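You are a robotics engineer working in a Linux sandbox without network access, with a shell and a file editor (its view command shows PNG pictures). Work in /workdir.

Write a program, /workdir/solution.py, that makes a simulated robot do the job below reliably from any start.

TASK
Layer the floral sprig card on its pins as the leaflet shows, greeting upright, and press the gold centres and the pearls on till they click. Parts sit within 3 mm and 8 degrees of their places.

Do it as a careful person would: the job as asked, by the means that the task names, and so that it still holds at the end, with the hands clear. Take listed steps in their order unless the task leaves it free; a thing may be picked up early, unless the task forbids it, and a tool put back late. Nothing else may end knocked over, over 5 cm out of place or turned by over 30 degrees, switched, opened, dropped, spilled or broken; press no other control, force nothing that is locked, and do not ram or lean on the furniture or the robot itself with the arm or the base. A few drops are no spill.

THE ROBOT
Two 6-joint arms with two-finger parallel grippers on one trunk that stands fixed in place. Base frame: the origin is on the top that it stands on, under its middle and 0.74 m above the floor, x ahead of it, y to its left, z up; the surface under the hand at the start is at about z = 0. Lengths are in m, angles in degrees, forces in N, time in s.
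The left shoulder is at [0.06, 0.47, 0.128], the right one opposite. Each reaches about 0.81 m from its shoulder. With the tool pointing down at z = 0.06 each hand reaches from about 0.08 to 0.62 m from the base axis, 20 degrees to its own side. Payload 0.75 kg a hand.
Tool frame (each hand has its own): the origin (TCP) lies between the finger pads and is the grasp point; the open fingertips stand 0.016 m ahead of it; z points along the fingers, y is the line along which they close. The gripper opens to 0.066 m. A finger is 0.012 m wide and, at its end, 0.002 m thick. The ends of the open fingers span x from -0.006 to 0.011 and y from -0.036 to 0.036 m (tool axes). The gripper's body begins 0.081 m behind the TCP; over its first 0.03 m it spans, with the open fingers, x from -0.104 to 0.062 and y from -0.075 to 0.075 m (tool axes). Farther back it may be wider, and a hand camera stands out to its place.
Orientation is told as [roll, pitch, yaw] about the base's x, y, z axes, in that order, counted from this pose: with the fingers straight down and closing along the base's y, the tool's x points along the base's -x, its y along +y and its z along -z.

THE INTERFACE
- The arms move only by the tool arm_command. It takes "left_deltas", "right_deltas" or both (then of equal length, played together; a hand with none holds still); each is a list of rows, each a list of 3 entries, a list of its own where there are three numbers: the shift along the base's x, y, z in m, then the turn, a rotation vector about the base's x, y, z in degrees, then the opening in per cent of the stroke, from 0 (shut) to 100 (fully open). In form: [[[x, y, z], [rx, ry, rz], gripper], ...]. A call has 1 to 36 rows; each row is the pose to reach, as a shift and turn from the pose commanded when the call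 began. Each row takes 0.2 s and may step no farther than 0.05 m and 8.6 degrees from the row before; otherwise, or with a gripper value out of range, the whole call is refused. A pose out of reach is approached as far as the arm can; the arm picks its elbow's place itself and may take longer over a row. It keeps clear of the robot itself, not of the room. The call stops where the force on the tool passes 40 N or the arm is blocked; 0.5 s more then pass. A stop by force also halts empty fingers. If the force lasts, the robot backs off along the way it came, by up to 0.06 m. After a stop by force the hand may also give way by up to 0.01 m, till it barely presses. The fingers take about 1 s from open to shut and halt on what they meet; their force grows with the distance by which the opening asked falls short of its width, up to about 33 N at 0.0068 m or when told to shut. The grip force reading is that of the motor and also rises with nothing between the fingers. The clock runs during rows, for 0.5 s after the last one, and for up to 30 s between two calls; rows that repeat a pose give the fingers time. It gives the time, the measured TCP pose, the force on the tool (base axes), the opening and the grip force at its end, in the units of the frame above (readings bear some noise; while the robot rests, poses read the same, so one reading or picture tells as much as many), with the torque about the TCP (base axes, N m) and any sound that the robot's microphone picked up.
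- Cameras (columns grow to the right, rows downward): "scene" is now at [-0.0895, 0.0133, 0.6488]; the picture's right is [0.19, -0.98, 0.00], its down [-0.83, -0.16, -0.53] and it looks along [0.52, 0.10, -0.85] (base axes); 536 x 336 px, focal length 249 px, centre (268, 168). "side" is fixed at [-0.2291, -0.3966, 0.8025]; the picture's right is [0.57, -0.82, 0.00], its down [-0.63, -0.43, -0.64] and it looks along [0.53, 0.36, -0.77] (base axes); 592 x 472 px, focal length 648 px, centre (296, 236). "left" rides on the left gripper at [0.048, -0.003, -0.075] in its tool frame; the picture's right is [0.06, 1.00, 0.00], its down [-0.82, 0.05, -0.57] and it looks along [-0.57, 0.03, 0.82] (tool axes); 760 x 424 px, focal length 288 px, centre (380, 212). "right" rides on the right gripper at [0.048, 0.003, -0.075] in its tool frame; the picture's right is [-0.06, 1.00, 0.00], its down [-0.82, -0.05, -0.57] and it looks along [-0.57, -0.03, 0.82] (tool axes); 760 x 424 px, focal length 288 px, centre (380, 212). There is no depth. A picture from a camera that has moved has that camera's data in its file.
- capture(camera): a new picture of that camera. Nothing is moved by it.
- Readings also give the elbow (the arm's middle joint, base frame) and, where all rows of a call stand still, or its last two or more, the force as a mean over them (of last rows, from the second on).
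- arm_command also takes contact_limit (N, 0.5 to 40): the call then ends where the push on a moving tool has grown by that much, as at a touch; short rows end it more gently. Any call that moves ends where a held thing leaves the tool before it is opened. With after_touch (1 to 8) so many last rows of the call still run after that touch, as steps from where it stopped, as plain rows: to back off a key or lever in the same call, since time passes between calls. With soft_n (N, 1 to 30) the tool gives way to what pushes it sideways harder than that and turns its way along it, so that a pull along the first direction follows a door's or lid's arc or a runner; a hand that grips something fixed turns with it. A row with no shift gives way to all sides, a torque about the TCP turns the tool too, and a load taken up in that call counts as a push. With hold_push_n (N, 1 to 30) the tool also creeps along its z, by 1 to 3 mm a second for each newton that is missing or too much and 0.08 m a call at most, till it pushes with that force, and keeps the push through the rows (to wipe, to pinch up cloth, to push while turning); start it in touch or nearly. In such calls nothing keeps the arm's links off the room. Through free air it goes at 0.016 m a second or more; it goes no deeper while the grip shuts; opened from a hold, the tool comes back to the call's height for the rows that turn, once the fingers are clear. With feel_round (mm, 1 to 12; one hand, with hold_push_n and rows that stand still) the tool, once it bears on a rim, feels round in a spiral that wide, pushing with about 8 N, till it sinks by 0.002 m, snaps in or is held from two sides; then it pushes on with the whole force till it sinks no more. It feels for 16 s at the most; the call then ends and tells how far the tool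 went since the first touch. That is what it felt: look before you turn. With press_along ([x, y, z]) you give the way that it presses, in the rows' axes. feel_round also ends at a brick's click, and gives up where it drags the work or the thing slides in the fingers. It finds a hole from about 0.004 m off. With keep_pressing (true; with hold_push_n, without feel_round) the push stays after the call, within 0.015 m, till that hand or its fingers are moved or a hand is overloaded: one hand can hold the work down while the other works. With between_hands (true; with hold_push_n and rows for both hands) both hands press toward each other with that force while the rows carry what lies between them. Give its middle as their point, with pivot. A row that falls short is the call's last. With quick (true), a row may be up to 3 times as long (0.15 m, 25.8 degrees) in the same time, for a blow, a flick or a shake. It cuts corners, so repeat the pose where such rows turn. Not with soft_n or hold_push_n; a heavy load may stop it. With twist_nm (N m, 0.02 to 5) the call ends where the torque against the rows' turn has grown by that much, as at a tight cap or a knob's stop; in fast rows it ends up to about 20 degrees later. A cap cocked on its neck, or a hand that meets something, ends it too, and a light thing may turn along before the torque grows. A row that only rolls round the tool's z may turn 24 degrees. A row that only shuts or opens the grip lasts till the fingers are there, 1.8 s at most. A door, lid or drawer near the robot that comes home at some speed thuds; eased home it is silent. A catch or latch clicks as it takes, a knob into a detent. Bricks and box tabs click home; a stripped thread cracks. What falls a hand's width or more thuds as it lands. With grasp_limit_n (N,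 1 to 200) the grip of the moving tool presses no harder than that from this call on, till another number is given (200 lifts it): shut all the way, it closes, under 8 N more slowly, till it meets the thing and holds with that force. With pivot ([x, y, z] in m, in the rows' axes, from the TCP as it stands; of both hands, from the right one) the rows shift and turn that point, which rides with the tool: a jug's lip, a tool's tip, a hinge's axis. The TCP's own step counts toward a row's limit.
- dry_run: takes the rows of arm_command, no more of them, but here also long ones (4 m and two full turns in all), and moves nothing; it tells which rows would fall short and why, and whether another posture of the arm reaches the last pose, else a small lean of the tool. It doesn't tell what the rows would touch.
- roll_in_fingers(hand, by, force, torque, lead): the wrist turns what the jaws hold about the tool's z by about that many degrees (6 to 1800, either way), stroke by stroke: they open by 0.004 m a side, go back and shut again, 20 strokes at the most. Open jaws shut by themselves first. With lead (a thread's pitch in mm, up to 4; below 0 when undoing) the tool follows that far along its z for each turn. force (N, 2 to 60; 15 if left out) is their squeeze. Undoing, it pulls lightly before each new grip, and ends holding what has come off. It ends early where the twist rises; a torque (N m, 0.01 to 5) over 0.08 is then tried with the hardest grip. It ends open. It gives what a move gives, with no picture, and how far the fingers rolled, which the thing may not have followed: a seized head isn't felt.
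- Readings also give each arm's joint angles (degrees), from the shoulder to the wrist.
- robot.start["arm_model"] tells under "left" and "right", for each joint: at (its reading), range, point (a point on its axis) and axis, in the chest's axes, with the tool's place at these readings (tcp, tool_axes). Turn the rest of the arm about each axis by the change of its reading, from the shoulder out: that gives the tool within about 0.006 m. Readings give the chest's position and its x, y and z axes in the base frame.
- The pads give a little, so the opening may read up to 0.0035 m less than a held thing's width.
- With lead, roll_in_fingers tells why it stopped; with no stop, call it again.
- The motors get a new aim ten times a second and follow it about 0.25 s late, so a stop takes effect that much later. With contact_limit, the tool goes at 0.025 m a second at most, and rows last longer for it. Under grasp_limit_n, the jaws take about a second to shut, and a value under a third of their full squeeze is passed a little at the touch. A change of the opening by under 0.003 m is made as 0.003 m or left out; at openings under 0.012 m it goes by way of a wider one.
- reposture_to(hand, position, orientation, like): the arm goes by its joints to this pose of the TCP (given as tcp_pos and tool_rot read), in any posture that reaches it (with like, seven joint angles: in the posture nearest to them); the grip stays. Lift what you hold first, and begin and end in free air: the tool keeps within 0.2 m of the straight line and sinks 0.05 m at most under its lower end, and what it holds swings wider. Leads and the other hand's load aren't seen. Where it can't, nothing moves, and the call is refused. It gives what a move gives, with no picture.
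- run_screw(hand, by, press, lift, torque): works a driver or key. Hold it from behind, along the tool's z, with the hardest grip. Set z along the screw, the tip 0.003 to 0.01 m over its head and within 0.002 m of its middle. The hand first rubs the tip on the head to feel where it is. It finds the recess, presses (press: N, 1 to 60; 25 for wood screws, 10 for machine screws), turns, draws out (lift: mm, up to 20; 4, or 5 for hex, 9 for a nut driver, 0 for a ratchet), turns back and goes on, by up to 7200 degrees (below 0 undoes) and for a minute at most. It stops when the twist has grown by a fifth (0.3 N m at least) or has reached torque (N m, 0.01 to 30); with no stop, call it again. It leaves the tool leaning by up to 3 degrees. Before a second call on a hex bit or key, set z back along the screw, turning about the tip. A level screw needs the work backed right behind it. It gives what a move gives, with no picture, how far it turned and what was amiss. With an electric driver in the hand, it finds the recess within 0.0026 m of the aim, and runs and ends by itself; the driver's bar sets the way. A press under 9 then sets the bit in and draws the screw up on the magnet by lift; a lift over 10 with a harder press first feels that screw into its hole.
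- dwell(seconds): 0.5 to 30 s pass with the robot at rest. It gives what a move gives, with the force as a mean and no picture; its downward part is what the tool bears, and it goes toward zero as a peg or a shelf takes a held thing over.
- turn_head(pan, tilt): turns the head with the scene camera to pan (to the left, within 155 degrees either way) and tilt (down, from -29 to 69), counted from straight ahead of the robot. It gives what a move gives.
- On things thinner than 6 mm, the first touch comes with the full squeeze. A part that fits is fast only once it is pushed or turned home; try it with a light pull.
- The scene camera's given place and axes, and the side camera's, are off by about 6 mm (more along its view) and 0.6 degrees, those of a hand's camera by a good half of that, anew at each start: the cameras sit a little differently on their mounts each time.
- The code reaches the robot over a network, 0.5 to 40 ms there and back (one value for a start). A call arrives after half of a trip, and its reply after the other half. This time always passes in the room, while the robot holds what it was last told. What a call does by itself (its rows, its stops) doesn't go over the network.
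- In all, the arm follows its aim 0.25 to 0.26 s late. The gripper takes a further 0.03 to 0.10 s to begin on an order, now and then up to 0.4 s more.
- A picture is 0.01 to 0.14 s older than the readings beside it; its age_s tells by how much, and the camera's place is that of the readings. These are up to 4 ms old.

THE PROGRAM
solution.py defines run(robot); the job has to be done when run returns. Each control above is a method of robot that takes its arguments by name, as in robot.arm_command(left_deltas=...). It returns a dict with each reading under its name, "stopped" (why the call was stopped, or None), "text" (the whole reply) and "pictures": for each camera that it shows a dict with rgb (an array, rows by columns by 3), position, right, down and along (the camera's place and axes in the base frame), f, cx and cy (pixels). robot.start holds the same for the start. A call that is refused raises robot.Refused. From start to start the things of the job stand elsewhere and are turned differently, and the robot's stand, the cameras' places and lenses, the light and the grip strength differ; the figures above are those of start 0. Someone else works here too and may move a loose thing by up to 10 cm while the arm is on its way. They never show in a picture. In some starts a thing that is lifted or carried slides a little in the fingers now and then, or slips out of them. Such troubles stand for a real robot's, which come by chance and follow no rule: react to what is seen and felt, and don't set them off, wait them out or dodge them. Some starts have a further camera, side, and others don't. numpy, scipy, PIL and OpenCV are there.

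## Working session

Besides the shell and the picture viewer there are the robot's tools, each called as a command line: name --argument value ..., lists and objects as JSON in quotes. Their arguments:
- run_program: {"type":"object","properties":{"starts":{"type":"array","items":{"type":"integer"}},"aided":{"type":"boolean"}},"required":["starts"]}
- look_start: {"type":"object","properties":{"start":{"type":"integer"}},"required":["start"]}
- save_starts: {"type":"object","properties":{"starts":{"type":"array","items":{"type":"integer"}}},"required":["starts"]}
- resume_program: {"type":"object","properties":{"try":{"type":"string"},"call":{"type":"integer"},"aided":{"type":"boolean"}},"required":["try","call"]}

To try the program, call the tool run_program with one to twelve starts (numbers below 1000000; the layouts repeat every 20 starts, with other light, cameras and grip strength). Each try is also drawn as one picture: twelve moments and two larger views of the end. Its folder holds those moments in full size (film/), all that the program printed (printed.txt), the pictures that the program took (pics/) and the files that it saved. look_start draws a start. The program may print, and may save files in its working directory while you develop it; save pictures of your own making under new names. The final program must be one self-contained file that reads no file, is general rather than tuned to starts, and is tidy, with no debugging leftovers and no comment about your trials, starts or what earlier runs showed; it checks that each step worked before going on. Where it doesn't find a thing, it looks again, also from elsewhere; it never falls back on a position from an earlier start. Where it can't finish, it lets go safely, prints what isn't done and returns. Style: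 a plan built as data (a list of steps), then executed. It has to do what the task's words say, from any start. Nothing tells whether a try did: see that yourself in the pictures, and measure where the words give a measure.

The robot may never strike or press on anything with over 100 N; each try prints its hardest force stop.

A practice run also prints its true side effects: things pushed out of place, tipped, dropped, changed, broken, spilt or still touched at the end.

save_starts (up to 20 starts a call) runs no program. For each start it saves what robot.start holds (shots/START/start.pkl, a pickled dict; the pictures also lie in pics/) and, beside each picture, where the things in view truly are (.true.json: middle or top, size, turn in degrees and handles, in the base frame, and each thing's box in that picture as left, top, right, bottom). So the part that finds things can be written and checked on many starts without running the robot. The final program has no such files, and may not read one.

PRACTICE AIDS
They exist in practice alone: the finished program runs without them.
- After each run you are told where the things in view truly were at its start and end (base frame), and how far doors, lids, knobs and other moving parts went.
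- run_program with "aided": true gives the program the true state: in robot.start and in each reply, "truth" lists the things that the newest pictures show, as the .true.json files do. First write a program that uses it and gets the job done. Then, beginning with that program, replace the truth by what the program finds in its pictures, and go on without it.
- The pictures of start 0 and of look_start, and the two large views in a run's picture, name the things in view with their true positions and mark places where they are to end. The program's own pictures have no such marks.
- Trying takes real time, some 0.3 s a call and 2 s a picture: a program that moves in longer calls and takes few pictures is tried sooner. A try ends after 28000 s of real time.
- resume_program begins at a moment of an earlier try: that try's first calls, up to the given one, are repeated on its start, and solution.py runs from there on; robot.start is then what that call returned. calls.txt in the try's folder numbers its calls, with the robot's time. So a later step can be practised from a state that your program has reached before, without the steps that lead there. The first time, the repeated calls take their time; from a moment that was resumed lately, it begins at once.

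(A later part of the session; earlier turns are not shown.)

```bash
cd /workdir; cat src/d_arm.py
```

```text
# ---------------------------------------------------------------- the arms

STROKE = 66.1
CRUISE = 62                     # the height at which the fingertips clear everything
JOINTS = [0, 1, 3, 4, 5, 6]
TIP = pose((3.3, 0, 16))        # the fingertips in the tool's frame
UPRIGHT = np.diag([-1, 1, -1])  # the tool's axes when its angles read zero
LEANS = (-42 * DEG, 30 * DEG)   # how far a hand may lean about the line along which it closes
BODY = np.array([(x, y * side, -97) for x, y in ((-107, 40), (-30, 75), (25, 75), (62, 25)) for side in (1, -1)])


def down(p, yaw):
    """The hand pointing down at p, with its camera toward yaw."""
    return pose(p, turn(z=yaw) @ np.diag([1, -1, -1]))


def clearance(hand, opening, points):
    """The least distance from the points to the fingers and the gap between them."""
    x, y, z = apply(inverse(hand), points).T
    back = np.maximum(-z, 0)
    outside = [np.maximum(x - 4.85 - 0.19 * back, -4.85 - 0.375 * back - x), abs(y) - opening / 2 - 2.14 - 0.49 * back, z]
    return np.linalg.norm(np.maximum(outside, 0), axis=0).min(initial=99)


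def camera_pose(picture):
    axes = np.transpose([picture['right'], picture['down'], picture['along']])
    return pose(1e3 * np.array(picture['position']), Rotation.from_matrix(axes).as_matrix())


class Chain:
    """An arm's kinematics, as its motors read them."""

    def __init__(self, start, side, from_base):
        model = start['arm_model'][side]
        chest = from_base @ pose(1e3 * np.array(start['chest position']), np.transpose(start['chest axes']))
        self.zero, self.range = (np.array(model[key])[JOINTS] * DEG for key in ('at', 'range'))
        self.points = apply(chest, 1e3 * np.array(model['point'])[JOINTS])
        self.axes = unit(np.array(model['axis'])[JOINTS]) @ chest[:3, :3].T
        self.sense = np.sign(self.axes[0, 2])       # the arms are mirror images
        tool = Rotation.from_matrix(np.transpose(model['tool_axes'])).as_matrix()
        self.tip = chest @ pose(1e3 * np.array(model['tcp']), tool) @ TIP

    def at(self, q):
        """The hand's pose and its Jacobian."""
        moved, points, axes = np.eye(4), [], []
        for point, axis, rot in zip(self.points, self.axes, Rotation.from_rotvec(self.axes * (q - self.zero)[:, None]).as_matrix()):
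            points.append(apply(moved, point))
            axes.append(moved[:3, :3] @ axis)
            moved = moved @ pose(point - rot @ point, rot)
        hand = moved @ self.tip
        return hand, np.c_[np.cross(axes, hand[:3, 3] - points), axes].T


def solve(kinematics, goal, q):
    """Joint angles near q that give the goal, or None."""
    scale = np.array([1, 1, 1, 200, 200, 200])
    for _ in range(40):
        hand, jacobian = kinematics(q)
        error, jacobian = difference(goal, hand) * scale, jacobian * scale[:, None]
        if abs(error).max() < 0.005:
            return q
        step = np.linalg.solve(jacobian.T @ jacobian + 0.1 * np.eye(6), jacobian.T @ error)
        q = q + step / max(1, abs(step).max() / 0.3)
    return None


class Errors:
    """How far the hand truly lies from its reading: a Gaussian process over the joint angles."""
    FIXED = np.square(np.r_[[2 * DEG] * 6, [2 * DEG] * 6, [1.5] * 3, [0.5 * DEG] * 3, 10, 10, 2, 0.2 * DEG, 0.2 * DEG, DEG])

    def __init__(self):
        self.angles, self.rows, self.values = np.zeros((0, 6)), np.zeros((0, 6, 24)), np.zeros(0)
        self.gram, self.inverse, self.weights = np.zeros((0, 0)), np.zeros((0, 0)), np.zeros((0, 24))

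    @staticmethod
    def basis(hand, jacobian):
        """The effect of joint offsets, of sag, and of offsets of the tool and of the card."""
        weight_arm = jacobian[2] - np.cross(jacobian[3:].T, 120 * hand[:3, 2])[:, 2]
        card = np.eye(6)
        card[:3, 3:] = np.cross(np.eye(3), hand[:3, 3]).T
        return np.c_[jacobian, jacobian * weight_arm / [400, 400, 300, 80, 80, 80], np.kron(np.eye(2), hand[:3, :3]), card]

    def kernel(self, q, angles, ages):
        apart = np.linalg.norm((angles - q) * [1, 1, 1, 1, 1, 0.5], axis=1)
        local = (0.5 * DEG) ** 2 * np.exp(-0.5 * (apart / 0.7) ** 2) + (0.08 * DEG) ** 2 * np.exp(-apart / 0.4)
        local += (0.03 * DEG) ** 2 * np.exp(-ages / 2)
        return self.FIXED + local[:, None] * (np.arange(24) < 6)

    def links(self, q, age):
        return self.kernel(q, self.angles, np.arange(len(self.angles))[::-1] + age)

    def mean(self, q, basis):
        return basis @ np.sum(self.links(q, 0) * self.weights, axis=0)

    def doubt(self, q, basis):
        shared = (self.rows * self.links(q, 1)[:, None]).reshape(-1, 24) @ basis.T
        return basis * self.kernel(q, q[None], np.zeros(1)) @ basis.T - shared.T @ self.inverse @ shared

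    def learn(self, q, basis, error, twist, before, after):
        """Takes in a fit that moved the estimate by twist, to error, and narrowed its doubt from before to after."""
        gains, axes = np.linalg.eigh(np.linalg.inv(after) - np.linalg.inv(before))
        roots = np.sqrt(np.maximum(gains, 1e-4))
        rows = roots[:, None] * axes.T @ basis
        value = roots * (axes.T @ error) + axes.T @ np.linalg.solve(before, twist) / roots
        shared = (self.rows * self.links(q, 1)[:, None]).reshape(-1, 24) @ rows.T
        own = rows * self.kernel(q, q[None], np.zeros(1)) @ rows.T + np.eye(6)
        self.gram = np.block([[self.gram, shared], [shared.T, own]])
        self.angles, self.values = np.vstack([self.angles, q]), np.r_[self.values, value]
        self.rows = np.concatenate([self.rows, rows[None]])
        self.inverse = np.linalg.inv(self.gram)
        self.weights = np.einsum('nij,ni->nj', self.rows, np.linalg.solve(self.gram, self.values).reshape(-1, 6))


class Arm:
    """Moves a hand to true poses, through the friction in its joints."""
    # How far the command leads a joint that turns backward, and one that turns forward, at 500 mm of reach.
    LEADS = np.array([[-0.14, -1.9, -0.8, -0.2, -0.2, -0.15], [0.18, -0.35, -0.1, 0.35, 0.4, 0.2]]) * DEG
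    LEAD_RANGE = np.array([0.25, 0.7, 0.5, 0.6, 0.6, 0.3]) * DEG
    SHAKE = np.array([0.8, -0.8, 0.5, -0.4, 0]) * DEG       # leaves a wrist joint in the middle of its play
    STIFFNESS = np.array([43, 265, 227, 10, 37, 10])        # N m for each radian
    BENT = np.where(np.arange(6) == 2, 25 * DEG, -np.inf)   # keeps the elbow on its side of the stretched arm
    WRIST = np.isin(np.arange(6), (3, 4))
    FINE = ([3, 4, 5], [1, 3, 4, 5], [1, 2, 3, 4, 5], [0, 1, 2, 3, 4, 5])

    def __init__(self, robot, side, from_base):
        self.robot, self.side, self.from_base = robot, side, from_base
        self.chain, self.errors = Chain(robot.start, side, from_base), Errors()
        self.leads = self.sure_leads = self.LEADS       # as now learnt, and as learnt while not adrift
        self.read(robot.start)
        self.order, self.asked = self.q, STROKE         # commanded angles and opening
        self.adrift = True                              # whether the commanded pose is known only roughly
        self.mount = self.grey = None                   # the camera in the hand's frame; its colour cast
        self.held = self.grip = self.grip_doubt = None  # the thing in the fingers; its pose in the hand's frame
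        self.squash = 1.0                               # the share of its width that the fingers leave it
        self.origin = self.first_grip = None            # the hand's pose and the grip when it took the thing
        self.misses = 0                                 # how often it has missed the pins with this grip
        self.clicked = False                            # whether a click was heard in one of its moves

    def read(self, reply):
        rot = Rotation.from_euler('xyz', reply[f'{self.side}_tool_rot'], degrees=True).as_matrix() @ UPRIGHT
        tip = self.from_base @ pose(1e3 * np.array(reply[f'{self.side}_tcp_pos']), rot) @ TIP
        angles = np.array(reply[f'{self.side}_joint angles'])[JOINTS] * DEG
        solved = solve(self.chain.at, tip, angles)
        self.q = angles if solved is None else solved
        self.opening = 1e3 * reply[f'{self.side}_width']

    def truly(self, q):
        """The hand's true pose at these readings, and its Jacobian."""
        hand, jacobian = self.chain.at(q)
        return nudged(hand, self.errors.mean(q, Errors.basis(hand, jacobian))), jacobian

    @property
    def hand(self):
        return self.truly(self.q)[0]

    def take(self, thing):
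        """Notes that the thing has left its place in this hand."""
        self.held, self.first_grip, self.misses, thing.placed = thing, self.grip, 0, False

    def carried(self):
        """The held thing as it now is in the fingers."""
        hand = self.hand
        shape = self.held.shape.gripped(unit(self.grip[1, :3] * [1, 1, 0]), self.squash)
        return replace(self.held, shape=shape, pose=hand @ self.grip, doubt=turned_doubt(self.grip_doubt, hand[:3, :3]))

    def note_grip(self, thing):
        """Takes the held thing to be where this copy of it is."""
        hand = self.hand
        self.grip, self.grip_doubt = inverse(hand) @ thing.pose, turned_doubt(thing.doubt, hand[:3, :3].T)

    def doubt(self):
        return self.errors.doubt(self.q, Errors.basis(*self.chain.at(self.q)))

    def learn(self, hand, twist, before, after):
        read, jacobian = self.chain.at(self.q)
        self.errors.learn(self.q, Errors.basis(read, jacobian), difference(hand, read), twist, before, after)

    def posture(self, goal):
        """Joint angles for the goal that keep well within the arm's range, or None."""
        out = (goal[:3, 3] - 216 * goal[:3, 2] - self.chain.points[0])[:2]
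        waist = np.arctan2(-out[0], out[1])
        roll = wrapped(waist - np.arctan2(goal[0, 0], -goal[1, 0]))
        q = solve(self.truly, goal, np.array([self.chain.sense * waist, 20 * DEG, 80 * DEG, 0, 80 * DEG, self.chain.sense * roll]))
        if q is None:
            return None
        q[5] = wrapped(q[5])
        low, high = self.chain.range.T + np.array([[8, 8, 22, 8, 8, 12], [-8, -6, -15, -8, -6, -12]]) * DEG
        return q if np.all((low < q) & (q < high)) else None

    def strain(self, hand, opening=0, obstacles=np.zeros((0, 3))):
        """How awkward this pose is."""
        body = apply(hand, BODY)
        ahead, aside, _ = apply(inverse(self.from_base), body).T
        to_mast = np.maximum(ahead, abs(aside) - 40).min()
        to_leaflet = np.min(215 + 0.45 * body[:, 2] - body[:, 1])
        clear = body[:, 2].min() > 30 and to_mast > 15 and to_leaflet > -12
        q = self.posture(raised(hand, 70 - hand[2, 3])) if clear else None
        if q is None:
            return np.inf
        return (25 * ramp(q[2], 58 * DEG, 22 * DEG) ** 2 + 0.2 * abs(q[5]) + 10 * ramp(to_leaflet, 12, -10)
                + 20 * ramp(to_mast, 40, 15)
                + 10 * ramp(clearance(hand, opening, obstacles), 7, 0) ** 2 + 40 * hand[2, 1] ** 2)

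    def tool(self, q):
        """The TCP's pose in the base frame, as it is read at these angles."""
        return inverse(self.from_base) @ self.chain.at(q)[0] @ inverse(TIP)

    def load(self, q):
        """By how much the arm's weight scales the leads."""
        reach = np.linalg.norm((apply(self.chain.at(q)[0], (0, 0, -150)) - self.chain.points[0])[:2]) / 500
        return np.array([[1, reach, (1 + reach) / 2, 1, 1, 1], np.ones(6)])

    def eased(self):
        """Commanded angles at which friction surely holds each joint where it is."""
        low, high = self.leads * self.load(self.q)
        return self.q + np.clip(self.order - self.q, 0.7 * low + 0.3 * high, 0.3 * low + 0.7 * high)

    def note_leads(self, ways, shaken=False):
        """Learns from the lead that is left after each joint was sent the given way or was shaken."""
        misses = (self.order - self.q) / self.load(self.q) - self.leads
        leads = self.leads + 0.4 * np.clip(misses, -0.5 * DEG, 0.5 * DEG) * np.array([ways < 0, ways > 0]) * ~self.WRIST
        leads += 0.4 * np.clip(misses.mean(axis=0), -DEG, DEG) * shaken
        self.leads = self.LEADS + np.clip(leads - self.LEADS, -self.LEAD_RANGE, self.LEAD_RANGE)
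        self.leads[0] = np.minimum(self.leads[0], self.leads[1] - 0.15 * DEG)
        if not self.adrift:
            self.sure_leads = self.leads

    def anchor(self):
        """Sets the commanded pose outright, as rows only shift it. The hand must be in free air."""
        if not self.adrift:
            return
        self.leads = self.sure_leads
        order = self.eased()
        tool = self.tool(order)
        with suppress(self.robot.Refused):
            self.read(self.robot.reposture_to(
                hand=self.side, position=(tool[:3, 3] / 1e3).tolist(), like=np.insert(order / DEG, 2, 0).tolist(),
                orientation=Rotation.from_matrix(tool[:3, :3] @ UPRIGHT).as_euler('xyz', degrees=True).tolist()))
            self.order, self.adrift = order, False

    def send(self, orders, openings=None, **options):
        """Plays rows of commanded joint angles, with one opening or with one for each row."""
        openings = np.broadcast_to(self.asked if openings is None else np.clip(openings, 0, STROKE), len(orders))
        start = self.tool(self.order)
        deltas = [difference(self.tool(q), start) for q in orders]
        rows = [[(d[:3] / 1e3).tolist(), (d[3:] / DEG).tolist(), 100 * float(w) / STROKE] for d, w in zip(deltas, openings)]
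        try:
            reply = self.robot.arm_command(**{f'{self.side}_deltas': rows}, **options)
        except self.robot.Refused as refusal:
            raise Trouble(f'the {self.side} arm refused a move: {refusal}') from None
        before = self.q
        self.read(reply)
        heard = str(reply.get('heard'))
        self.clicked |= 'click' in heard or 'snap' in heard
        if 'crack' in heard:
            print(f'Something cracked at the {self.side} hand and may be spoilt.')
        self.order, self.asked = orders[-1], openings[-1]
        stop = reply['stopped'] or 'out of reach' * ('out of reach' in reply['text'])
        if stop:        # the command is now the pose at the stop, from which the arm has since sagged
            self.order, self.adrift = before if abs(self.q - before).max() < 1.5 * DEG else self.q, True
            raise Trouble(f'the {self.side} arm was stopped: {stop}')

    def follow(self, poses, openings=None):
        """Goes through poses that lie close together, one in each row."""
        q, lead, orders = self.q, self.order - self.q, []
        for goal in poses:
            before, q = q, solve(self.truly, goal, np.maximum(q, self.BENT))
            if q is None or np.any((q < self.chain.range[:, 0]) | (q > self.chain.range[:, 1])):
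                raise OutOfReach(f'the {self.side} arm cannot reach {goal[:3, 3].round()}')
            low, high = self.leads * self.load(q)
            lead = np.clip(lead + 10 * (q - before), low, high)
            orders.append(q + lead)
        openings = np.broadcast_to(self.asked if openings is None else openings, len(orders))
        orders, openings = orders + orders[-1:], np.r_[openings, openings[-1]]
        for k in range(0, len(orders), 36):
            self.send(orders[k:k + 36], openings[k:k + 36])
        if np.linalg.norm((self.hand - poses[-1])[:3, 3]) > 25:
            self.adrift = True
            raise Trouble(f'the {self.side} arm is held up')
        self.note_leads(1.0 * (lead >= high) - (lead <= low))

    def line(self, start, goal, speed):
        """Poses along the straight line to the goal, with the hand turned the way that its joints allow."""
        first, last = self.posture(start), self.posture(goal)
        yaw, swing = wrapped(np.arctan2(goal[1, 0], goal[0, 0]) - np.arctan2(start[1, 0], start[0, 0])), 0
        if first is not None and last is not None and max(abs(first[3]), abs(last[3])) < 1:
            by_joints = self.chain.sense * (last - first) @ [1, 0, 0, 0, 0, -1]
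            yaw, swing = by_joints + wrapped(yaw - by_joints), abs(last - first).max()
        way = difference(goal, pose(start[:3, 3], turn(z=yaw) @ start[:3, :3]))
        turning = max(abs(yaw) + np.linalg.norm(way[3:]), swing)
        count = int(1.25 * max(np.linalg.norm(way[:3]) / speed, turning / (6.5 * DEG))) + 2
        pace = np.minimum(np.minimum(np.arange(count) + 1.5, np.arange(count)[::-1] + 0.5), max(1, count / 6))
        return [pose(start[:3, 3] + share * way[:3], turn(z=(share - 1) * yaw) @ turn(*share * way[3:]) @ turn(z=yaw) @ start[:3, :3])
                for share in np.cumsum(pace) / pace.sum()]

    def arc(self, start, goal, speed):
        """Poses along the joints' shortest way to the goal, lifted where that would dip."""
        first, last = self.posture(start), self.posture(goal)
        if first is None or last is None:
            return self.line(start, goal, speed)
        poses = [self.truly(q)[0] for q in np.linspace(first, last, int(abs(last - first).sum() / (4.5 * DEG)) + 3)[1:]]
        return [raised(hand, max(0, min(start[2, 3], goal[2, 3]) - hand[2, 3])) for hand in poses]

    def travel(self, *goals, opening=None, speed=36):
        """Goes through the goals, along straight lines if it can, to within a few millimetres."""
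        legs = list(zip((self.hand, *goals), goals))
        try:
            self.follow([hand for leg in legs for hand in self.line(*leg, speed)], opening)
        except OutOfReach:
            self.follow([hand for leg in legs for hand in self.arc(*leg, speed)], opening)

    def carry(self, goal, opening=None):
        """Goes to the goal over the top of everything."""
        if self.adrift and self.hand[2, 3] < 44:
            try:
                self.travel(raised(self.hand, CRUISE - self.hand[2, 3]))
            except OutOfReach:
                self.swing(CRUISE - self.hand[2, 3], np.zeros(3))
        self.anchor()
        ways = [raised(end, CRUISE - end[2, 3]) for end in (self.hand, goal) if end[2, 3] < CRUISE - 8]
        self.travel(*ways, goal, opening=opening)

    def settle(self, goal, tolerance, point=(0, 0, 0), tries=8, stride=np.inf, shake=True):
        """Brings a point of the hand to where the goal puts it, moving as few joints as will do.

        The tolerance holds for the place across and in height (mm), and for lean and yaw (degrees).
        No step changes the height by more than the stride. Returns whether the tolerance was met.
        """
        scale, gaps = np.repeat(tolerance, [2, 1, 2, 1]) * [1, 1, 1, DEG, DEG, DEG], []
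        for attempt in range(tries + 1):
            hand, jacobian = self.truly(self.q)
            jacobian[:3] += np.cross(jacobian[3:].T, hand[:3, :3] @ point).T
            error, jacobian = difference(goal @ pose(point), hand @ pose(point)) / scale, jacobian / scale[:, None]
            met = max(np.hypot(*error[:2]), np.hypot(*error[3:5]), abs(error[2]), abs(error[5])) < 1
            gaps.append(np.linalg.norm((error * scale)[:3]))
            if gaps[-1] > min(gaps) + 8:
                self.adrift = True
                raise Trouble(f'the {self.side} arm drifts off')
            if met or attempt == tries:
                return met
            error[2] = np.clip(error[2], -stride / scale[2], stride / scale[2])
            for joints in self.FINE:
                step, firm = np.zeros(6), np.array([3, 3, 1, 1, 1, 1])
                step[joints] = np.linalg.lstsq(jacobian[:, joints] * firm[:, None], error * firm, rcond=None)[0]
                left = error - jacobian @ step
                if max(np.hypot(*left[3:5]), abs(left).max()) < 0.85:
                    break
            step *= np.linalg.norm(jacobian * step, axis=0) > 0.4
            self.shift(step / max(1, abs(step).max() / (3 * DEG)), shake)

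    def shift(self, step, shake=False):
        """Turns joints by small angles; those with none are eased so that friction holds them."""
        low, high = self.leads * self.load(self.q)
        shaken = self.WRIST & (step != 0) & shake
        lead = np.where(shaken, (low + high) / 2, np.where(step > 0, high, low))
        first, last = (np.where(step != 0, self.q + lead + share * step, self.eased()) for share in (0.5, 1))
        orders = np.array([first] + [last] * (4 if shaken.any() else 1))
        self.send(orders + np.outer(self.SHAKE[:len(orders)], shaken))
        self.note_leads(np.sign(step), shaken)

    def lift(self, height):
        """Rises straight up in small steps, as is needed to come off a pin. Returns whether the hand followed."""
        goal = raised(self.hand, height)
        self.settle(goal, (2, 2.5, 3, 3), stride=3.5, tries=3 + int(height / 3), shake=False)
        return goal[2, 3] - self.hand[2, 3] < max(2.5, height / 2)

    def rise(self, point):
        """The hand's twist that comes of raising a point of it by 1 mm with the shoulder alone."""
        hand, jacobian = self.truly(self.q)
        gain = (jacobian[:3, 1] + np.cross(jacobian[3:, 1], hand[:3, :3] @ point))[2]
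        return jacobian[:, 1] / gain, 1 / gain

    def swung(self, goal, height, point):
        """The pose at that height above the goal from which the shoulder alone brings the hand to it."""
        return nudged(goal, self.rise(point)[0] * height)

    def swing(self, height, point):
        """Changes the height by the shoulder alone, which keeps the hand on a sure arc."""
        self.shift(np.eye(6)[1] * height * self.rise(point)[1])

    def push(self, start, force):
        """Presses straight down with about that force from the angles at the start."""
        torque = -force * self.truly(start)[1][2] / 1e3
        low, high = self.leads * self.load(start)
        order = start + np.interp(torque, (-1, 1), (0, 1)) * (high - low) + low + torque / self.STIFFNESS
        self.send(np.linspace(self.order, order, 5)[[1, 2, 3, 4, 4]])

    def fingers(self, opening):
        self.send([self.eased()] * 3, opening)

    def squeeze(self, force, opening=0):
        """Shuts the fingers to that opening, but with no more than that force."""
        for _ in range(5):
            before, order = self.opening, self.eased()
            with suppress(Trouble):     # a part that gives way is reported as having left the fingers
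                self.send([order] * 4, opening, grasp_limit_n=force)
                if before - self.opening < 0.3:
                    break
            self.order = order          # which leaves the motors' aim as it was
```

```bash
cd /workdir; cat src/e_bench.py src/f_panel.py; cat dev/harness.py dev/all.py
```

```text
# ---------------------------------------------------------------- keeping track of things

FROM_BASE = pose(rot=turn(z=90 * DEG))
BARE_MAT = np.array([(x, y, MAT_TOP) for x in range(-330, 331, 6) for y in range(-82, 183, 6)
                     if abs(y) > 75 or x > 100 or -135 < x < -100])
# How far a held thing may have moved since the last look, along and about the tool's axes.
CREPT, PUSHED, SLIPPED = (np.diag(np.square(np.multiply(deviations, [1, 1, 1, DEG, DEG, DEG]))) for deviations in (
    (0.15, 0.05, 0.1, 0.5, 0.7, 0.7), (0.7, 0.1, 0.8, 2, 3, 1.5), (1.2, 0.2, 2.5, 4, 10, 8)))


def alike(one, other):
    """Whether one thing's colours could be taken for the other's."""
    return one.colour == other.colour or {one.colour, other.colour} in ({'gold', 'yellow'}, {'pearl', 'navy'}, {'pearl', 'white'})


class Bench:
    """The arms, the cameras, and what they have shown of the kit."""

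    def __init__(self, robot):
        self.robot, self.things = robot, kit()
        self.card, self.mat, self.panel = (self.things[name] for name in ('card', 'mat', 'panel'))
        self.arms = {side: Arm(robot, side, FROM_BASE) for side in ('left', 'right')}
        self.ring = None                # the print on the laid panel
        self.rough = set()              # things that have yet to be seen closely

    def picture(self, camera):
        return self.robot.capture(camera=camera)['pictures'][camera]

    def parts(self):
        return [thing for thing in self.things.values() if thing not in (self.card, self.mat)]

    def known(self, besides=None):
        """The parts that lie in known places."""
        held = [arm.held for arm in self.arms.values()]
        return [thing for thing in self.parts() if thing.pose is not None and thing not in held and thing is not besides]

    def lookalikes(self, thing):
        """The parts that could be taken for the thing, but are known to be others."""
        return [other for other in self.known(thing)
                if alike(thing, other) and (other not in self.rough or other.shape is thing.shape)]

    def floor(self, point):
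        """The height of the top under that point."""
        if np.all(abs(point[:2]) < (85, 60)):
            return PANEL_TOP if self.panel.placed else CARD_TOP
        return MAT_TOP * np.all(abs(point[:2] - self.mat.pose[:2, 3]) < (340, 140))

    def layers_under(self, thing):
        """The laid parts that the thing lies on."""
        return [other for other in self.known(thing) if other.placed and other is not self.panel
                and other.summit < thing.summit - 2.6 and np.linalg.norm((other.pose - thing.pose)[:2, 3]) < 15]

    def fixtures(self, besides=None):
        """Points of the pins and of the stands, but for the one that a thing still lies on."""
        pins = [(x, y, z) for x, y, top in PINS.values() for z in (20, top)]
        stands = [thing.stand for thing in self.parts() if thing.stand is not None and not (thing is besides and thing.on_stand)]
        return np.vstack([pins, *stands])

    def handiest(self, point, obstacles=np.zeros((0, 3)), choices=((0,),)):
        """The arm that is best brought to that point, pointing down, and its hand's poses there.

        Each choice is a set of shifts toward the hand's camera. Away from the card, the camera should look back at it.
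        """
        best = (np.inf,)
        for shifts, yaw, arm in product(choices, np.arange(24) * 15 * DEG, self.arms.values()):
            goals = [down(point, yaw) @ pose((shift, 0, 0)) for shift in shifts]
            averted = ramp(np.hypot(*point[:2]), 70, 150) * (1 - np.cos(yaw - np.arctan2(point[1], point[0])))
            cost = averted + shifts[0] / 25 + np.linalg.norm(difference(goals[0], arm.hand) / [400, 400, 400, 4, 4, 4])
            if cost < best[0] and all(arm.posture(goal) is not None for goal in goals):
                cost += max(arm.strain(goal, 0, obstacles) for goal in goals)
                best = (cost, arm, goals) if cost < best[0] else best
        if len(best) == 1:
            raise OutOfReach(f'neither arm can reach {np.round(point)}')
        return best[1:]

    @staticmethod
    def park(arm):
        """Takes the hand up and aside, out of the head's view and the other hand's way."""
        hand, shoulder = arm.hand, arm.chain.points[0]
        aside = down((0.85 * shoulder[0] + 0.15 * arm.from_base[0, 3], shoulder[1] + 290, 170), -90 * DEG)
        if np.linalg.norm((aside - hand)[:3, 3]) > 30:
            arm.travel(*[raised(hand, 45)] * int(hand[2, 3] < 70 and arm.posture(raised(hand, 45)) is not None), aside)
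        arm.anchor()

    def make_way(self, arm):
        for other in self.arms.values():
            if other is not arm and abs(other.hand[0, 3]) < 330:
                self.park(other)

    def get_ready(self):
        """Finds the card and the kit, and learns where the hands truly are."""
        for arm in self.arms.values():
            self.park(arm)
        self.survey(*self.find_card())
        for arm in self.arms.values():
            self.find_fingers(arm)
            self.take_bearings(arm)
            self.tour(arm)

    def find_card(self):
        """Makes the card's frame that of the arms. Returns the head's picture and its camera's pose."""
        for pan, tilt_down in ((0, 60), (20, 55), (-20, 55), (0, 45)):
            self.robot.turn_head(pan=pan, tilt=tilt_down)
            picture = self.picture('scene')
            view = View(picture, grey_of(picture['rgb']), FROM_BASE @ camera_pose(picture))
            score, where = spot(view, self.card, np.array([0, 300]), (350, 250), CARD_TOP)
            if score > 0.5:
                from_base = inverse(raised(where, -CARD_TOP)) @ FROM_BASE
                for side, old in list(self.arms.items()):
                    arm = self.arms[side] = Arm(self.robot, side, from_base)
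                    arm.q, arm.order = old.q, old.order
                self.card.pose, self.card.doubt = pose((0, 0, CARD_TOP)), spread(0, 0, 0, 0)
                self.mat.pose, self.mat.doubt = pose((0, 50, 0)), spread(10, 0, 0, 2)
                return picture, from_base @ camera_pose(picture)
        raise Trouble('the card was not found')

    def survey(self, picture, camera):
        """Seeks the cut-outs in the head's picture, in which the caps are too small to tell."""
        view = View(picture, grey_of(picture['rgb']), camera)
        view.balance(BARE_MAT)
        align(view, [self.card, self.mat], spread(15, 5, 0.6, 3), np.zeros(3), reaches_for(14))
        self.mat.doubt = spread(2, 0, 0, 0.4)
        on_mat = np.zeros_like(view.free)
        fill(on_mat, view.cover(self.mat.shape, self.mat.pose))
        fill(on_mat, view.cover(rectangle(100, 75, 0, 0), self.card.pose), 0)
        view.free *= on_mat
        for thing in self.parts():
            if isinstance(thing.shape, Flat):
                score, where = spot(view, thing, self.mat.pose[:3, 3], (330, 135), thing.rest, self.known())
                if score > 0.1:
                    thing.pose, thing.doubt = where, spread(4, 0, 0, 5)
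                    self.rough.add(thing)

    def find_fingers(self, arm):
        """Learns how the camera sits on the hand from the outline of the open fingers."""
        self.make_way(arm)
        for x, y in ((120, 60), (200, 40), (0, 20)):
            arm.travel(down((x * np.sign(arm.chain.points[0, 0]), y, 150), -90 * DEG), opening=STROKE)
            picture = self.picture(arm.side)
            arm.grey = grey_of(picture['rgb'])
            view = View(picture, arm.grey, inverse(arm.chain.at(arm.q)[0]) @ arm.from_base @ camera_pose(picture))
            fingers = Thing('fingers', 'dark', Fingers(arm.opening), 0, np.eye(4), spread(0, 0, 0, 0))
            if align(view, [fingers], spread(4, 4, 0.35, 0.35), view.camera[:3, 3], reaches_for(40))[2][fingers].good(0.7):
                arm.mount = view.camera
                return
        raise Trouble(f'the {arm.side} camera does not show its fingers')

    def take_bearings(self, arm):
        """Learns anew where the hand truly is, by looking at the card from two sides."""
        self.make_way(arm)
        arm.errors, side = Errors(), np.sign(arm.chain.points[0, 0])
        for x, y, z, yaw in ((20, -10, 90, 20), (60, 0, 62, 90)):
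            arm.carry(down((side * x, y, z), (side * yaw - 90) * DEG))
            self.look(arm)

    def tour(self, arm):
        """Looks at the arm's half of the mat."""
        side = np.sign(arm.chain.points[0, 0])
        for x, y, z, yaw in ((170, 40, 75, 70), (150, 135, 125, 0)):
            arm.travel(down((side * x, y, z), (side * yaw - 90) * DEG))
            view = self.look(arm)
        for thing in self.parts():
            if thing.pose is None:
                self.discover(view, thing, arm.hand[:3, 3], (220, 62))

    def discover(self, view, thing, middle, radius):
        """Seeks a thing whose place is unknown, lying as it was laid out, in a picture from a hand."""
        others = [other for other in self.known(thing) if alike(thing, other)]
        score, thing.pose = spot(view, thing, middle, radius, thing.rest, others)
        if score > 0.25 and self.examine(view, thing, 8):
            self.rough.add(thing)
        else:
            thing.pose = None

    def search(self, thing):
        """Seeks a lost thing where it has been, then all over the mat. Returns whether it was found."""
        if any(self.locate(thing, place) for place in thing.trail):
            return True
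        others, last = self.lookalikes(thing), (*thing.trail, (0, 135))[0]
        stations = sorted(product((-170, 170), (135, 45, -45)), key=lambda station: np.hypot(*np.subtract(last, station)))
        for x, y in [np.clip(last, (-300, -45), (300, 135)), *stations]:
            arm, goal = self.arms['left' if x < 0 else 'right'], down((x, y, 130), np.sign(60.5 - y) * 90 * DEG)
            if arm.posture(goal) is None:
                continue
            self.make_way(arm)
            arm.carry(goal, STROKE)
            view = self.look(arm)
            for _ in range(3):
                score, where = spot(view, thing, np.array([x, y]), (220, min(110, 200 - y)), MAT_TOP, others)
                if score < 0.25:
                    break
                if self.locate(thing, where[:2, 3]):
                    return True
                others.append(replace(thing, pose=where))
        return False

    def locate(self, thing, place):
        """Seeks a thing near that place, lying any way, in two pictures. Returns whether it was found."""
        try:
            arm, goals = self.handiest((*place, 75 + 0.7 * thing.shape.radius), choices=((35, -30), (85, 20), (135, 70)))
        except OutOfReach:
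            return False
        self.make_way(arm)
        views = []
        for goal in goals:
            arm.carry(goal, STROKE)
            views.append(self.look(arm))
        return self.recognise(views, thing, np.array([*place, self.floor(np.array(place))]))

    def recognise(self, views, thing, middle):
        """Gives the thing the pose near the middle that these pictures bear out, if there is one."""
        others, best, most = self.lookalikes(thing), None, 0.5
        for leaning in (False, True):
            for start in likely_poses(views, thing, middle, others, leaning) if most < 0.75 else ():
                gap = start[2, 3] - self.floor(start[:3, 3]) - thing.shape.radius * (start[2, 2] < 0.5)
                trials = [(start, (3, 8)), (start, (3, 0.1)), (raised(start, -gap), (0.1, 0.1))]
                for where, slack in trials[:1 if leaning else 3]:
                    trial = replace(thing, pose=where, doubt=spread(2, *slack, 8), slack=np.minimum(slack, (1, 3)))
                    share = fit_all(views, trial, 10) - np.dot(trial.slack, (0.025, 0.012)) - 0.12 * trial.toppled
                    twins = [other.middle - trial.middle for other in others if other.shape is thing.shape]
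                    apart = all(np.hypot(*twin[:2]) > 9 for twin in twins)
                    if share > most and apart and np.mean([coloured(view, trial) for view in views]) > 0.3:
                        best, most = trial, share
        if best:
            thing.pose, thing.doubt, thing.slack = best.pose, best.doubt + spread(0.5, *best.slack, 2), tuple(best.slack)
            self.rough.discard(thing)
        return bool(best)

    def look(self, arm, beside=None, touched=False):
        """Takes a picture from the hand, and refines by it where the hand and the things in view are.

        That includes what the hand holds, or what the arm beside it holds; this may have touched something.
        """
        view = View(self.picture(arm.side), arm.grey, arm.hand @ arm.mount)
        view.hide_fingers(arm.hand, arm.opening)
        arm.grey = arm.grey + view.balance(BARE_MAT)
        if arm.held:
            doubts = (turned_doubt(doubt, arm.hand[:3, :3]) for doubt in (PUSHED if touched else CREPT, SLIPPED))
            self.see_grip(arm, view, *doubts)
        self.see_marks(arm, view.without([other.carried() for other in (arm, beside) if other and other.held]))
        view.camera = arm.hand @ arm.mount
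        if beside:
            self.see_grip(beside, view, spread(1, 1, 1, 0.7), spread(8, 8, 3, 4))
        rest = view.without([other.carried() for other in (arm, beside) if other and other.held])
        for thing in self.known():
            if thing in self.rough and rest.share(thing) > 0.9 and view.distance(thing) < min(220, 1.5 * view.eye(thing.pose)[2]):
                self.examine(rest, thing, 12)
        return view

    def see_marks(self, arm, view):
        """Learns the hand's true pose from the things that are well known and show where they should."""
        hand, doubt = arm.hand, arm.doubt()
        unsure = np.sqrt(np.diag(doubt)) * view.focal
        reaches = reaches_for(4 * (unsure[:3].max() / (hand[2, 3] + 80) + unsure[3:].max()))
        fixed = [self.card, self.mat]
        marks = [self.ring if thing is self.panel and thing.placed else thing for thing in fixed + self.known()]
        marks = [thing for thing in marks if thing and thing not in self.rough and view.share(thing) > 0]
        amiss = []
        while marks:
            trials = [replace(t, doubt=t.doubt + spread(0.06, 0, 0, 0.1) * (t not in fixed)) for t in marks]
            twist, left, matches = align(view, trials, doubt, hand[:3, 3], reaches)
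            view.matches.update(zip(marks, matches.values()))
            poor = [t for t in marks if view.matches[t].shown > 20 and not view.matches[t].good(0.3, 0)]
            if not poor:
                for thing, trial in zip(marks, trials):
                    thing.pose, thing.doubt = trial.pose, trial.doubt
                if sum(match.hits for match in matches.values()) > 80:
                    self.rough.update(thing for thing in amiss if thing not in fixed and not thing.placed)
                return arm.learn(nudged(hand, twist), twist, doubt, left)
< truncated lines 272-297 >
...= fit(clear, trial, 7)
            if found.good(0.45) and found.hits > 1.1 * match.hits:
                best, match = trial, found
            if match.good(0.75):
                break
        view.matches[thing] = match
        if best is None:
            return False
        thing.pose, thing.doubt = best.pose, best.doubt + spread(0.3, 0, 0, 0.3)
        thing.note_stand()
        self.rough.discard(thing)
        return True

    @staticmethod
    def see_grip(arm, view, creep, slip):
        """Refines the pose of the held thing, which has crept a little in the fingers or has slipped."""
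        best = None
        for doubt, pixels in ((creep, 5), (slip, 20)):
            trial = arm.carried()
            trial.doubt += doubt
            match = fit(view, trial, pixels)
            if best is None or match.hits > 1.15 * view.matches[arm.held].hits + 3:
                best, view.matches[arm.held] = trial, match
        if view.matches[arm.held].good(0.3):
            arm.note_grip(best)


# ---------------------------------------------------------------- the panel

HALF_PANEL = 82.3
WATCH = down((-45, -12, 125), -90 * DEG)


def under_edge(frame, edge, slope, opening):
    """The right hand, sloping down to the left, with an edge (x, z in the frame) on its lower finger."""
    slope = slope * DEG
    x, z = edge - 13 * np.array([np.cos(slope), np.sin(slope)]) + opening / 2 * np.array([-np.sin(slope), np.cos(slope)])
    return frame @ pose((x, 0, z), turn(y=np.pi / 2 - slope)) @ down((0, 0, 0), -90 * DEG)


def take_panel(bench, panel):
    """Lifts the panel's right edge with one finger until the fingers can shut on its faces."""
    arm, helper = bench.arms['right'], bench.arms['left']
    bench.make_way(helper)
    helper.carry(down(panel.pose[:3, 3] + [30, -10, 90], -90 * DEG))
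    panel.placed = False
    find_again(bench, helper, panel)
    bench.park(helper)

    def hand(out, up, slope, opening):
        edge = apply(panel.pose, (HALF_PANEL, 0, 0))
        return under_edge(pose(edge, turn(z=heading(panel.pose))), np.array([out, up]), slope, opening)

    arm.travel(hand(60, 60, 50, 40), opening=40)
    bench.look(arm)
    arm.travel(hand(20, 25, 50, 40), speed=25)
    bench.look(arm)
    arm.travel(hand(17, 7, 50, 40))
    if not bench.look(arm).matches[panel].good(0.3):
        raise Trouble('it is not where it was')
    arm.settle(hand(15, 1.5, 50, 40), (2.5, 1, 2, 3), stride=4, shake=False)
    arm.follow([hand(out, 1.5, 50, 40) for out in np.linspace(13, 0, 6)])
    begin = min(2 * HALF_PANEL * panel.pose[2, 0], 50)
    heights, shares = np.linspace(begin + 3, 56, 24), np.linspace(0, 1, 24)
    slopes, openings = 50 - 26 * shares, 40 - 24 * shares
    inward = 14 * (heights ** 2 - begin ** 2) / 57 ** 2
    arm.follow([hand(-i, h - begin, s, w) for i, h, s, w in zip(inward, heights, slopes, openings)], openings)
    openings = np.linspace(14, 2, 7)
    arm.follow([hand(-inward[-1], 56 - begin, 24, w) for w in openings], openings)
    arm.squeeze(20)
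    if not 0.3 < arm.opening < 4:
        raise Trouble('the fingers missed it')
    flat = inverse(under_edge(np.eye(4), np.array([HALF_PANEL, 0]), 0, 2))
    arm.grip, arm.grip_doubt, arm.squash, arm.origin, bench.ring = flat, spread(3, 3, 2, 2), 1.0, arm.hand, None
    arm.take(panel)
    arm.travel(raised(arm.hand, 45), speed=15)


def thread_panel(bench, panel):
    """Sets the sloping panel on its first pin, while the left hand's camera watches."""
    arm, helper = bench.arms['right'], bench.arms['left']
    *pin, top = PINS['pink']

    def goal(height):
        return pose((*pin, height), turn(y=-20.5 * DEG)) @ pose(-panel.shape.holes[0]) @ inverse(arm.grip)

    def hole():
        return apply(arm.grip, panel.shape.holes[0])

    def check(depth=-np.inf):
        if not bench.look(helper, arm).matches[panel].good():
            raise Trouble('it does not show in the fingers')
        x, y, z = apply(arm.hand, hole()) - PINS['pink']
        if depth > 0 and (np.hypot(x, y) > 2 or z > -depth):
            raise Trouble('it missed its pin')

    arm.travel(goal(top + 38), goal(top + 20), speed=15)
    helper.travel(WATCH)
    for height, tolerance in ((10, (1.5, 2, 1.5, 0.8)), (3, (0.7, 1, 1.5, 0.6)), (3, (0.6, 1, 1.5, 0.6))):
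        check()
        arm.settle(arm.swung(goal(top - 1), height + 1, hole()), tolerance, hole())
    check()
    arm.swing(top - 4 - apply(arm.hand, hole())[2], hole())
    check()
    arm.settle(goal(29), (1.5, 1, 2, 1), hole(), stride=3, tries=7, shake=False)
    check(depth=3.5)


def lower_panel(bench):
    """Lets the panel's right edge down on the lower finger, and draws the finger out."""
    arm = bench.arms['right']
    arm.held = None
    angles = np.linspace(20.5, 5, 26)
    edges = [(PINS['pink'][0] - 39.3 * np.cos(a) + 2 * HALF_PANEL * np.cos(a), CARD_TOP + 2 * HALF_PANEL * np.sin(a)) for a in angles * DEG]
    slopes, openings = np.interp(angles, (5, 20.5), (50, 20.5)), np.interp(angles, (5, 19, 20.5), (40, 14, 8))
    arm.follow([under_edge(np.eye(4), np.array(e), s, w) for e, s, w in zip(edges, slopes, openings)], openings)
    arm.follow([under_edge(np.eye(4), np.add(edges[-1], (out, 0)), 50, 40) for out in np.linspace(2, 20, 10)])
    arm.travel(raised(arm.hand, 50), speed=15)


def lay_panel(bench, step, panel):
    helper = bench.arms['left']
    if hangs(step, panel):
        ease_down(bench, step, panel)
    else:
        if bench.arms['right'].held is not panel:
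            take_panel(bench, panel)
        thread_panel(bench, panel)
        panel.pose, panel.slack, panel.placed = step.target(panel), (2, 2), True
        bench.rough.add(panel)
        lower_panel(bench)
    bench.park(bench.arms['right'])
    helper.carry(down((0, -5, 75), -90 * DEG))
    bench.ring = printed_ring(verify(bench, helper, panel, step.target(panel)))

# ---- dev harness
import pickle, time, os
np.set_printoptions(precision=2, suppress=True, linewidth=220, legacy='1.25')
VERBOSE = True
def tilt(t): return np.arccos(np.clip(t[2, 2], -1, 1))
import builtins, re
LOG = open('log.txt', 'w', buffering=1)
def print(*a):
    builtins.print(*a, file=LOG); line = ' '.join(map(str, a))
    if re.match(r'[a-zG][a-z A-Z()]*: |Traceback|calls|DROP', line) and not line.endswith(': done'): builtins.print(line[:1500 if 'Traceback' in line else 70])
class Rec:
    def __init__(s, robot): s.r = robot; s.start = robot.start; s.Refused = robot.Refused; s.n = 0; s.npic = 0; s.looks = []; s.truth = None; s.moves = []; s.wr = []
    def __getattr__(s, k):
        if k.startswith('__'): raise AttributeError(k)
        f = getattr(s.r, k)
        def g(**kw):
            out = f(**kw); s.n += 1
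            if k == 'capture': s.pic = out['pictures'][kw['camera']]; s.truth = out.get('truth'); s.npic += 1
            else:
                s.last = out
                extra = [l for l in out['text'].split('\n') if not l.startswith(('left_', 'right_', 'chest', 'head', 'clock', 'stops so far', 'right joints', 'left joints'))]
                if extra: print('   call', s.n, extra)
            return out
        return g
def ringdump(b): return b.ring and ((b.ring.shape.points, b.ring.shape.ways), b.ring.pose, b.ring.doubt)
_look = Bench.look
def look(b, arm, *a, **k):
    r = b.robot
    st = dict(side=arm.side, hand=arm.hand, doubt=arm.doubt(), mount=arm.mount, grey=arm.grey, opening=arm.opening, held=arm.held and arm.held.name, squash=arm.squash, grip=arm.grip, grip_doubt=arm.grip_doubt,
              things={n: (t.pose, t.doubt, t.placed, t.slack) for n, t in b.things.items()}, rough=[t.name for t in b.rough], q=arm.q, other={s: (o.hand, o.held and o.held.name, o.grip, o.opening) for s, o in b.arms.items()})
    st['ring'] = ringdump(b)
    v = _look(b, arm, *a, **k)
    st.update(call=r.n, pic={**r.pic, 'rgb': cv2.imencode('.png', r.pic['rgb'])[1]}, truth=r.truth, after=arm.hand, grip_after=arm.grip, things_after={n: t.pose for n, t in b.things.items()}); r.looks.append(st)
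    e = difference(arm.hand, st['hand']); st['other_after'] = {s: (o.hand, o.held and o.held.name, o.grip, o.opening) for s, o in b.arms.items()}; h = a[0] if a else arm
    if VERBOSE: print(f'  look {len(r.looks)-1} call {r.n} {arm.side[0]} at', arm.hand[:3, 3].round(), 'innov', e[:3], 'hits', sum(m.hits for m in v.matches.values()), '/', sum(m.shown for m in v.matches.values()),
        *(('grip', h.grip[:3, 3], 'is', (h.hand @ h.grip)[:3, 3], Rotation.from_matrix((h.hand @ h.grip)[:3, :3]).as_euler('xyz', degrees=True).round(1), v.matches[h.held].hits, v.matches[h.held].shown) if h.held and h.held in v.matches else ()))
    return v
Bench.look = look
_read = Arm.read
def read(a, reply):
    _read(a, reply); a.pinch = reply[f'{a.side}_finger_force']; a.force = a.from_base[:3, :3] @ reply[f'{a.side}_contact_force']
Arm.read = read
_send = Arm.send
def send(a, orders, *x, **k):
    q0 = a.q; o0 = a.order; out = _send(a, orders, *x, **k)
    a.robot.moves.append((a.robot.n, a.side, len(orders), q0, o0, a.q, a.order, a.leads.mean(0), a.hand, a.force, a.opening)); return out
Arm.send = send
_settle = Arm.settle
def settle(a, goal, tol, *x, **k):
    n = len(a.robot.moves); pt = np.array(k.get('point', x[0] if x else (0, 0, 0)), float); e0 = apply(goal, pt) - apply(a.hand, pt); ok = _settle(a, goal, tol, *x, **k)
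    E = np.array([e0] + [apply(goal, pt) - apply(m[8], pt) for m in a.robot.moves[n:]])
    if VERBOSE: print('  settle', ok, 'xy', np.hypot(E[:, 0], E[:, 1]).round(1), 'z', E[:, 2].round(1), 'rot', (difference(goal, a.hand)[3:] / DEG).round(1), 'F', a.force.round())
    return ok
Arm.settle = settle
STATE = dict(k=0, step=None, b=None)
def checkpoint(b):
    r = b.robot; st = STATE['step']
    open(f'ck_{r.n}.pkl', 'wb').write(pickle.dumps(dict(dump(b), k=STATE['k'], thing=st and st.thing and st.thing.name, misses=st and st.misses, base=getattr(b, 'true_base', None))))
    print('CHECKPOINT', r.n, 'step', STATE['k'], 'clock', r.last.get('clock'))
def dump(b):
    return dict(ring=ringdump(b), bench={k: v for k, v in vars(b).items() if isinstance(v, (np.ndarray, int, float, str))}, things={n: {k: v for k, v in vars(t).items() if k != 'shape'} for n, t in b.things.items()}, rough=[t.name for t in b.rough],
        arms={s: {**{k: v for k, v in vars(a).items() if k not in ('robot', 'chain', 'errors', 'held')}, 'held': a.held and a.held.name, 'errors': vars(a.errors), 'chain': vars(a.chain)} for s, a in b.arms.items()})
def restore(r, path):
    d = pickle.load(open(path, 'rb')); b = Bench.__new__(Bench); vars(b).update(d['bench']); b.robot = r; b.things = kit(); b.card, b.mat, b.panel = b.things['card'], b.things['mat'], b.things['panel']
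    for n, t in d['things'].items():
        if n in b.things: vars(b.things[n]).update({k: v for k, v in t.items() if k not in ('name', 'colour', 'rest')})
    b.ring = d.get('ring') and Thing('ring', 'ink', Ink(*d['ring'][0]), PANEL_TOP, *d['ring'][1:], placed=True)
    b.rough = {b.things[n] for n in d['rough']}; b.arms = {}
    for s, x in d['arms'].items():
        a = b.arms[s] = Arm.__new__(Arm); a.adrift = True; vars(a).update(x); a.robot = r; a.held = x['held'] and b.things[x['held']]
        a.errors = Errors(); vars(a.errors).update(x['errors']); a.chain = Chain.__new__(Chain); vars(a.chain).update(x['chain'])
    return b, d
def tr(b, name):
    r = b.robot; out = []
    if getattr(b, 'true_base', None) is None: return out
    name = {'leaves': 'leaf', 'centre': 'gold'}.get(name, name)
    for t in r.truth or []:
        if name in t['name']: out.append((apply(b.true_base, 1e3 * np.array(t['centre'])).round(1).tolist(), round(t['yaw'] + 90, 1), t['tilt'], t['foot_top_z']))
    return out
_carry_out = carry_out
def carry_out(b, step):
    STATE.update(step=step, b=b); r = b.robot
    if getattr(b, 'true_base', None) is None and r.start.get('truth') and STATE['k'] == 0:
        p = [t for t in r.start['truth'] if t['name'] == 'inked panel'][0]['centre']; b.true_base = pose((1e3*p[1]-230, -(1e3*p[0]+10), 0), turn(z=90*DEG))
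    if STATE['k'] == 0: print('map', {n: None if t.pose is None else t.pose[:2, 3].round().tolist() for n, t in b.things.items()}, 'rough', [t.name for t in b.rough])
    checkpoint(b); _carry_out(b, step); t = step.thing
    print('PLACED', t.name, (difference(t.pose, step.target(t))[:3]).round(1), round(wrapped(heading(t.pose) - step.angle * DEG, t.shape.period) / DEG, 1), 'truth', tr(b, step.part)); STATE['k'] += 1; STATE['step'] = None
_regroup = regroup
def regroup(b, arm):
    if arm.side == 'left': print('  TROUBLE truth', tr(b, STATE['step'].part)); checkpoint(b)
    _regroup(b, arm)
    if arm.side == 'right': checkpoint(b)
_choose_grasp = choose_grasp
def choose_grasp(b, s, t):
    out = _choose_grasp(b, s, t); print(' grasp', t.name, out[0].side, 'at', t.pose[:3, 3].round(1), 'yaw', round(heading(t.pose @ out[1] @ pose(rot=np.diag([1, -1, -1]))) / DEG), 'lean', round(180 - tilt(out[1]) / DEG), 'width', round(out[2], 1)); return out
_squeeze = Arm.squeeze
def squeeze(a, *x): _squeeze(a, *x); print('  squeezed', x, 'opening', round(a.opening, 1), 'pinch', a.pinch)
Arm.squeeze = squeeze
_push = Arm.push
def push(a, start, force):
    try: _push(a, start, force)
    finally: print('  push', force, a.hand[:3, 3], (difference(a.hand, a.truly(start)[0])[3:] / DEG).round(1), a.force, a.clicked)
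Arm.push = push
_examine = Bench.examine
def examine(b, v, t, radius):
    p = t.pose; ok = _examine(b, v, t, radius)
    print('   examine', t.name, ok, v.matches[t].hits, v.matches[t].shown, 'moved', (t.pose - p)[:3, 3].round(1), 'to', t.pose[:3, 3].round(1), Rotation.from_matrix(t.pose[:3, :3]).as_euler('xyz', degrees=True).round(1)); return ok
Bench.examine = examine
_locate = Bench.locate
def locate(b, t, place):
    t0 = time.process_time(); ok = _locate(b, t, place)
    print('   locate', t.name, np.round(place), ok, *((t.pose[:3, 3].round(1), 'up', t.pose[:3, 2].round(2), 'yaw', round(heading(t.pose) / DEG), t.slack) if ok else ()), 'truth', tr(b, STATE['step'].part), 'cpu', round(time.process_time() - t0)); b.robot.looks[-1]['locate'] = (t.name, place)
    return ok
Bench.locate = locate
real_run = run
def resume(r, run_name, call):
    b, d = restore(r, f'/workdir/runs/{run_name}/ck_{call}.pkl'); r.n = call; r.last = r.start; STATE['k'] = d['k']
    steps = [replace(s) for s in PLAN[d['k']:]]; steps[0].thing = d['thing'] and b.things[d['thing']]; steps[0].misses = d.get('misses') or 0; STATE['step'] = steps[0]
    return b, steps
def go_on(b, steps):
    try:
        for s in steps: carry_out(b, s)
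    finally: leave(b)
def run(robot):
    r = Rec(robot); t0 = time.time()
    try: main(r)
    except Exception:
        import traceback; print(traceback.format_exc()[-1500:])
    finally:
        pickle.dump((r.looks, r.moves), open('data.pkl', 'wb')); print('calls', r.n, 'pics', r.npic, 'real', round(time.time() - t0), 'cpu', round(time.process_time()))
def main(r): real_run(r)
```

```bash
cd /workdir; cat /tmp/sy.py; python3 /tmp/sy.py 8 65 68 122; ls runs | tail -20; sed -n 268,300p src/e_bench.py
```

```text
exec(open('/workdir/dev/show.py').read().split("if __name__")[0])
looks,moves=load('064_start300'); ims=[]
for k in map(int,sys.argv[1:]):
    v,T=mkview(looks[k]); t=T['small yellow']; c=v.project(t.pose[None,:3,3]+[0,0,8])[0].astype(int); z=4
    for th in ([],[t]):
        im=draw(v,th,z)[max(0,(c[1]-55)*z):(c[1]+55)*z,(c[0]-55)*z:(c[0]+55)*z]; ims.append(cv2.resize(im,(440,440)))
cv2.imwrite('v/sy.png',np.vstack([np.hstack(ims[::2]),np.hstack(ims[1::2])])[...,::-1]); print('ok')
ok
061_start306
061_start307
061_start308
061_start309
061_start310
061_start313
062_start307
063_start311
063_start312
063_start314
063_start315
063_start316
063_start317
063_start318
063_start319
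063_start320
063_start321
063_start322
063_start323
064_start300
                    thing.pose, thing.doubt = trial.pose, trial.doubt
                if sum(match.hits for match in matches.values()) > 80:
                    self.rough.update(thing for thing in amiss if thing not in fixed and not thing.placed)
                return arm.learn(nudged(hand, twist), twist, doubt, left)
            view.camera, amiss = hand @ arm.mount, amiss + poor
            marks = [thing for thing in marks if thing not in poor]

    def check_bearings(self, arm, view):
        """Makes sure that the card, or what lies on it, was seen where it should be."""
        marks = [match for thing, match in view.matches.items() if thing is self.card or thing.placed]
        if sum(match.hits for match in marks if match.good(0.3, 0)) <= 40:
            self.take_bearings(arm)
            raise Trouble('the card does not show where it should')

    def examine(self, view, thing, radius):
        """Seeks the thing near its last place in a picture from a hand. Returns whether it is there."""
        others = [other for other in self.known(thing) if other not in self.rough]
        clear = view.without([other for other in others if other.summit > thing.summit + 1])
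        period, yaw = thing.shape.period, heading(thing.pose)
        starts = [thing.pose]
        if not thing.placed and not any(thing.slack):
            others = [other for other in others if alike(thing, other)]
            score, where = spot(clear, thing, thing.pose[:3, 3], radius, thing.pose[2, 3], others, yaw, radius / 16)
            starts += [where] * int(score > 0.15)
        elif thing.placed and len(thing.shape.holes) == 1:
            starts += [thing.pose @ pose(rot=turn(z=angle)) for angle in np.arange(8 * DEG, period - 4 * DEG, 8 * DEG)]
        best, match = None, Match()
        for slack, start in product(dict.fromkeys([thing.slack if thing.placed else (0, 0), thing.slack]), starts):
            trial = replace(thing, pose=start, doubt=spread(1.5, *slack, 5 * (period > 1 or thing.toppled)))
            found = fit(clear, trial, 7)
            if found.good(0.45) and found.hits > 1.1 * match.hits:
                best, match = trial, found
            if match.good(0.75):
```

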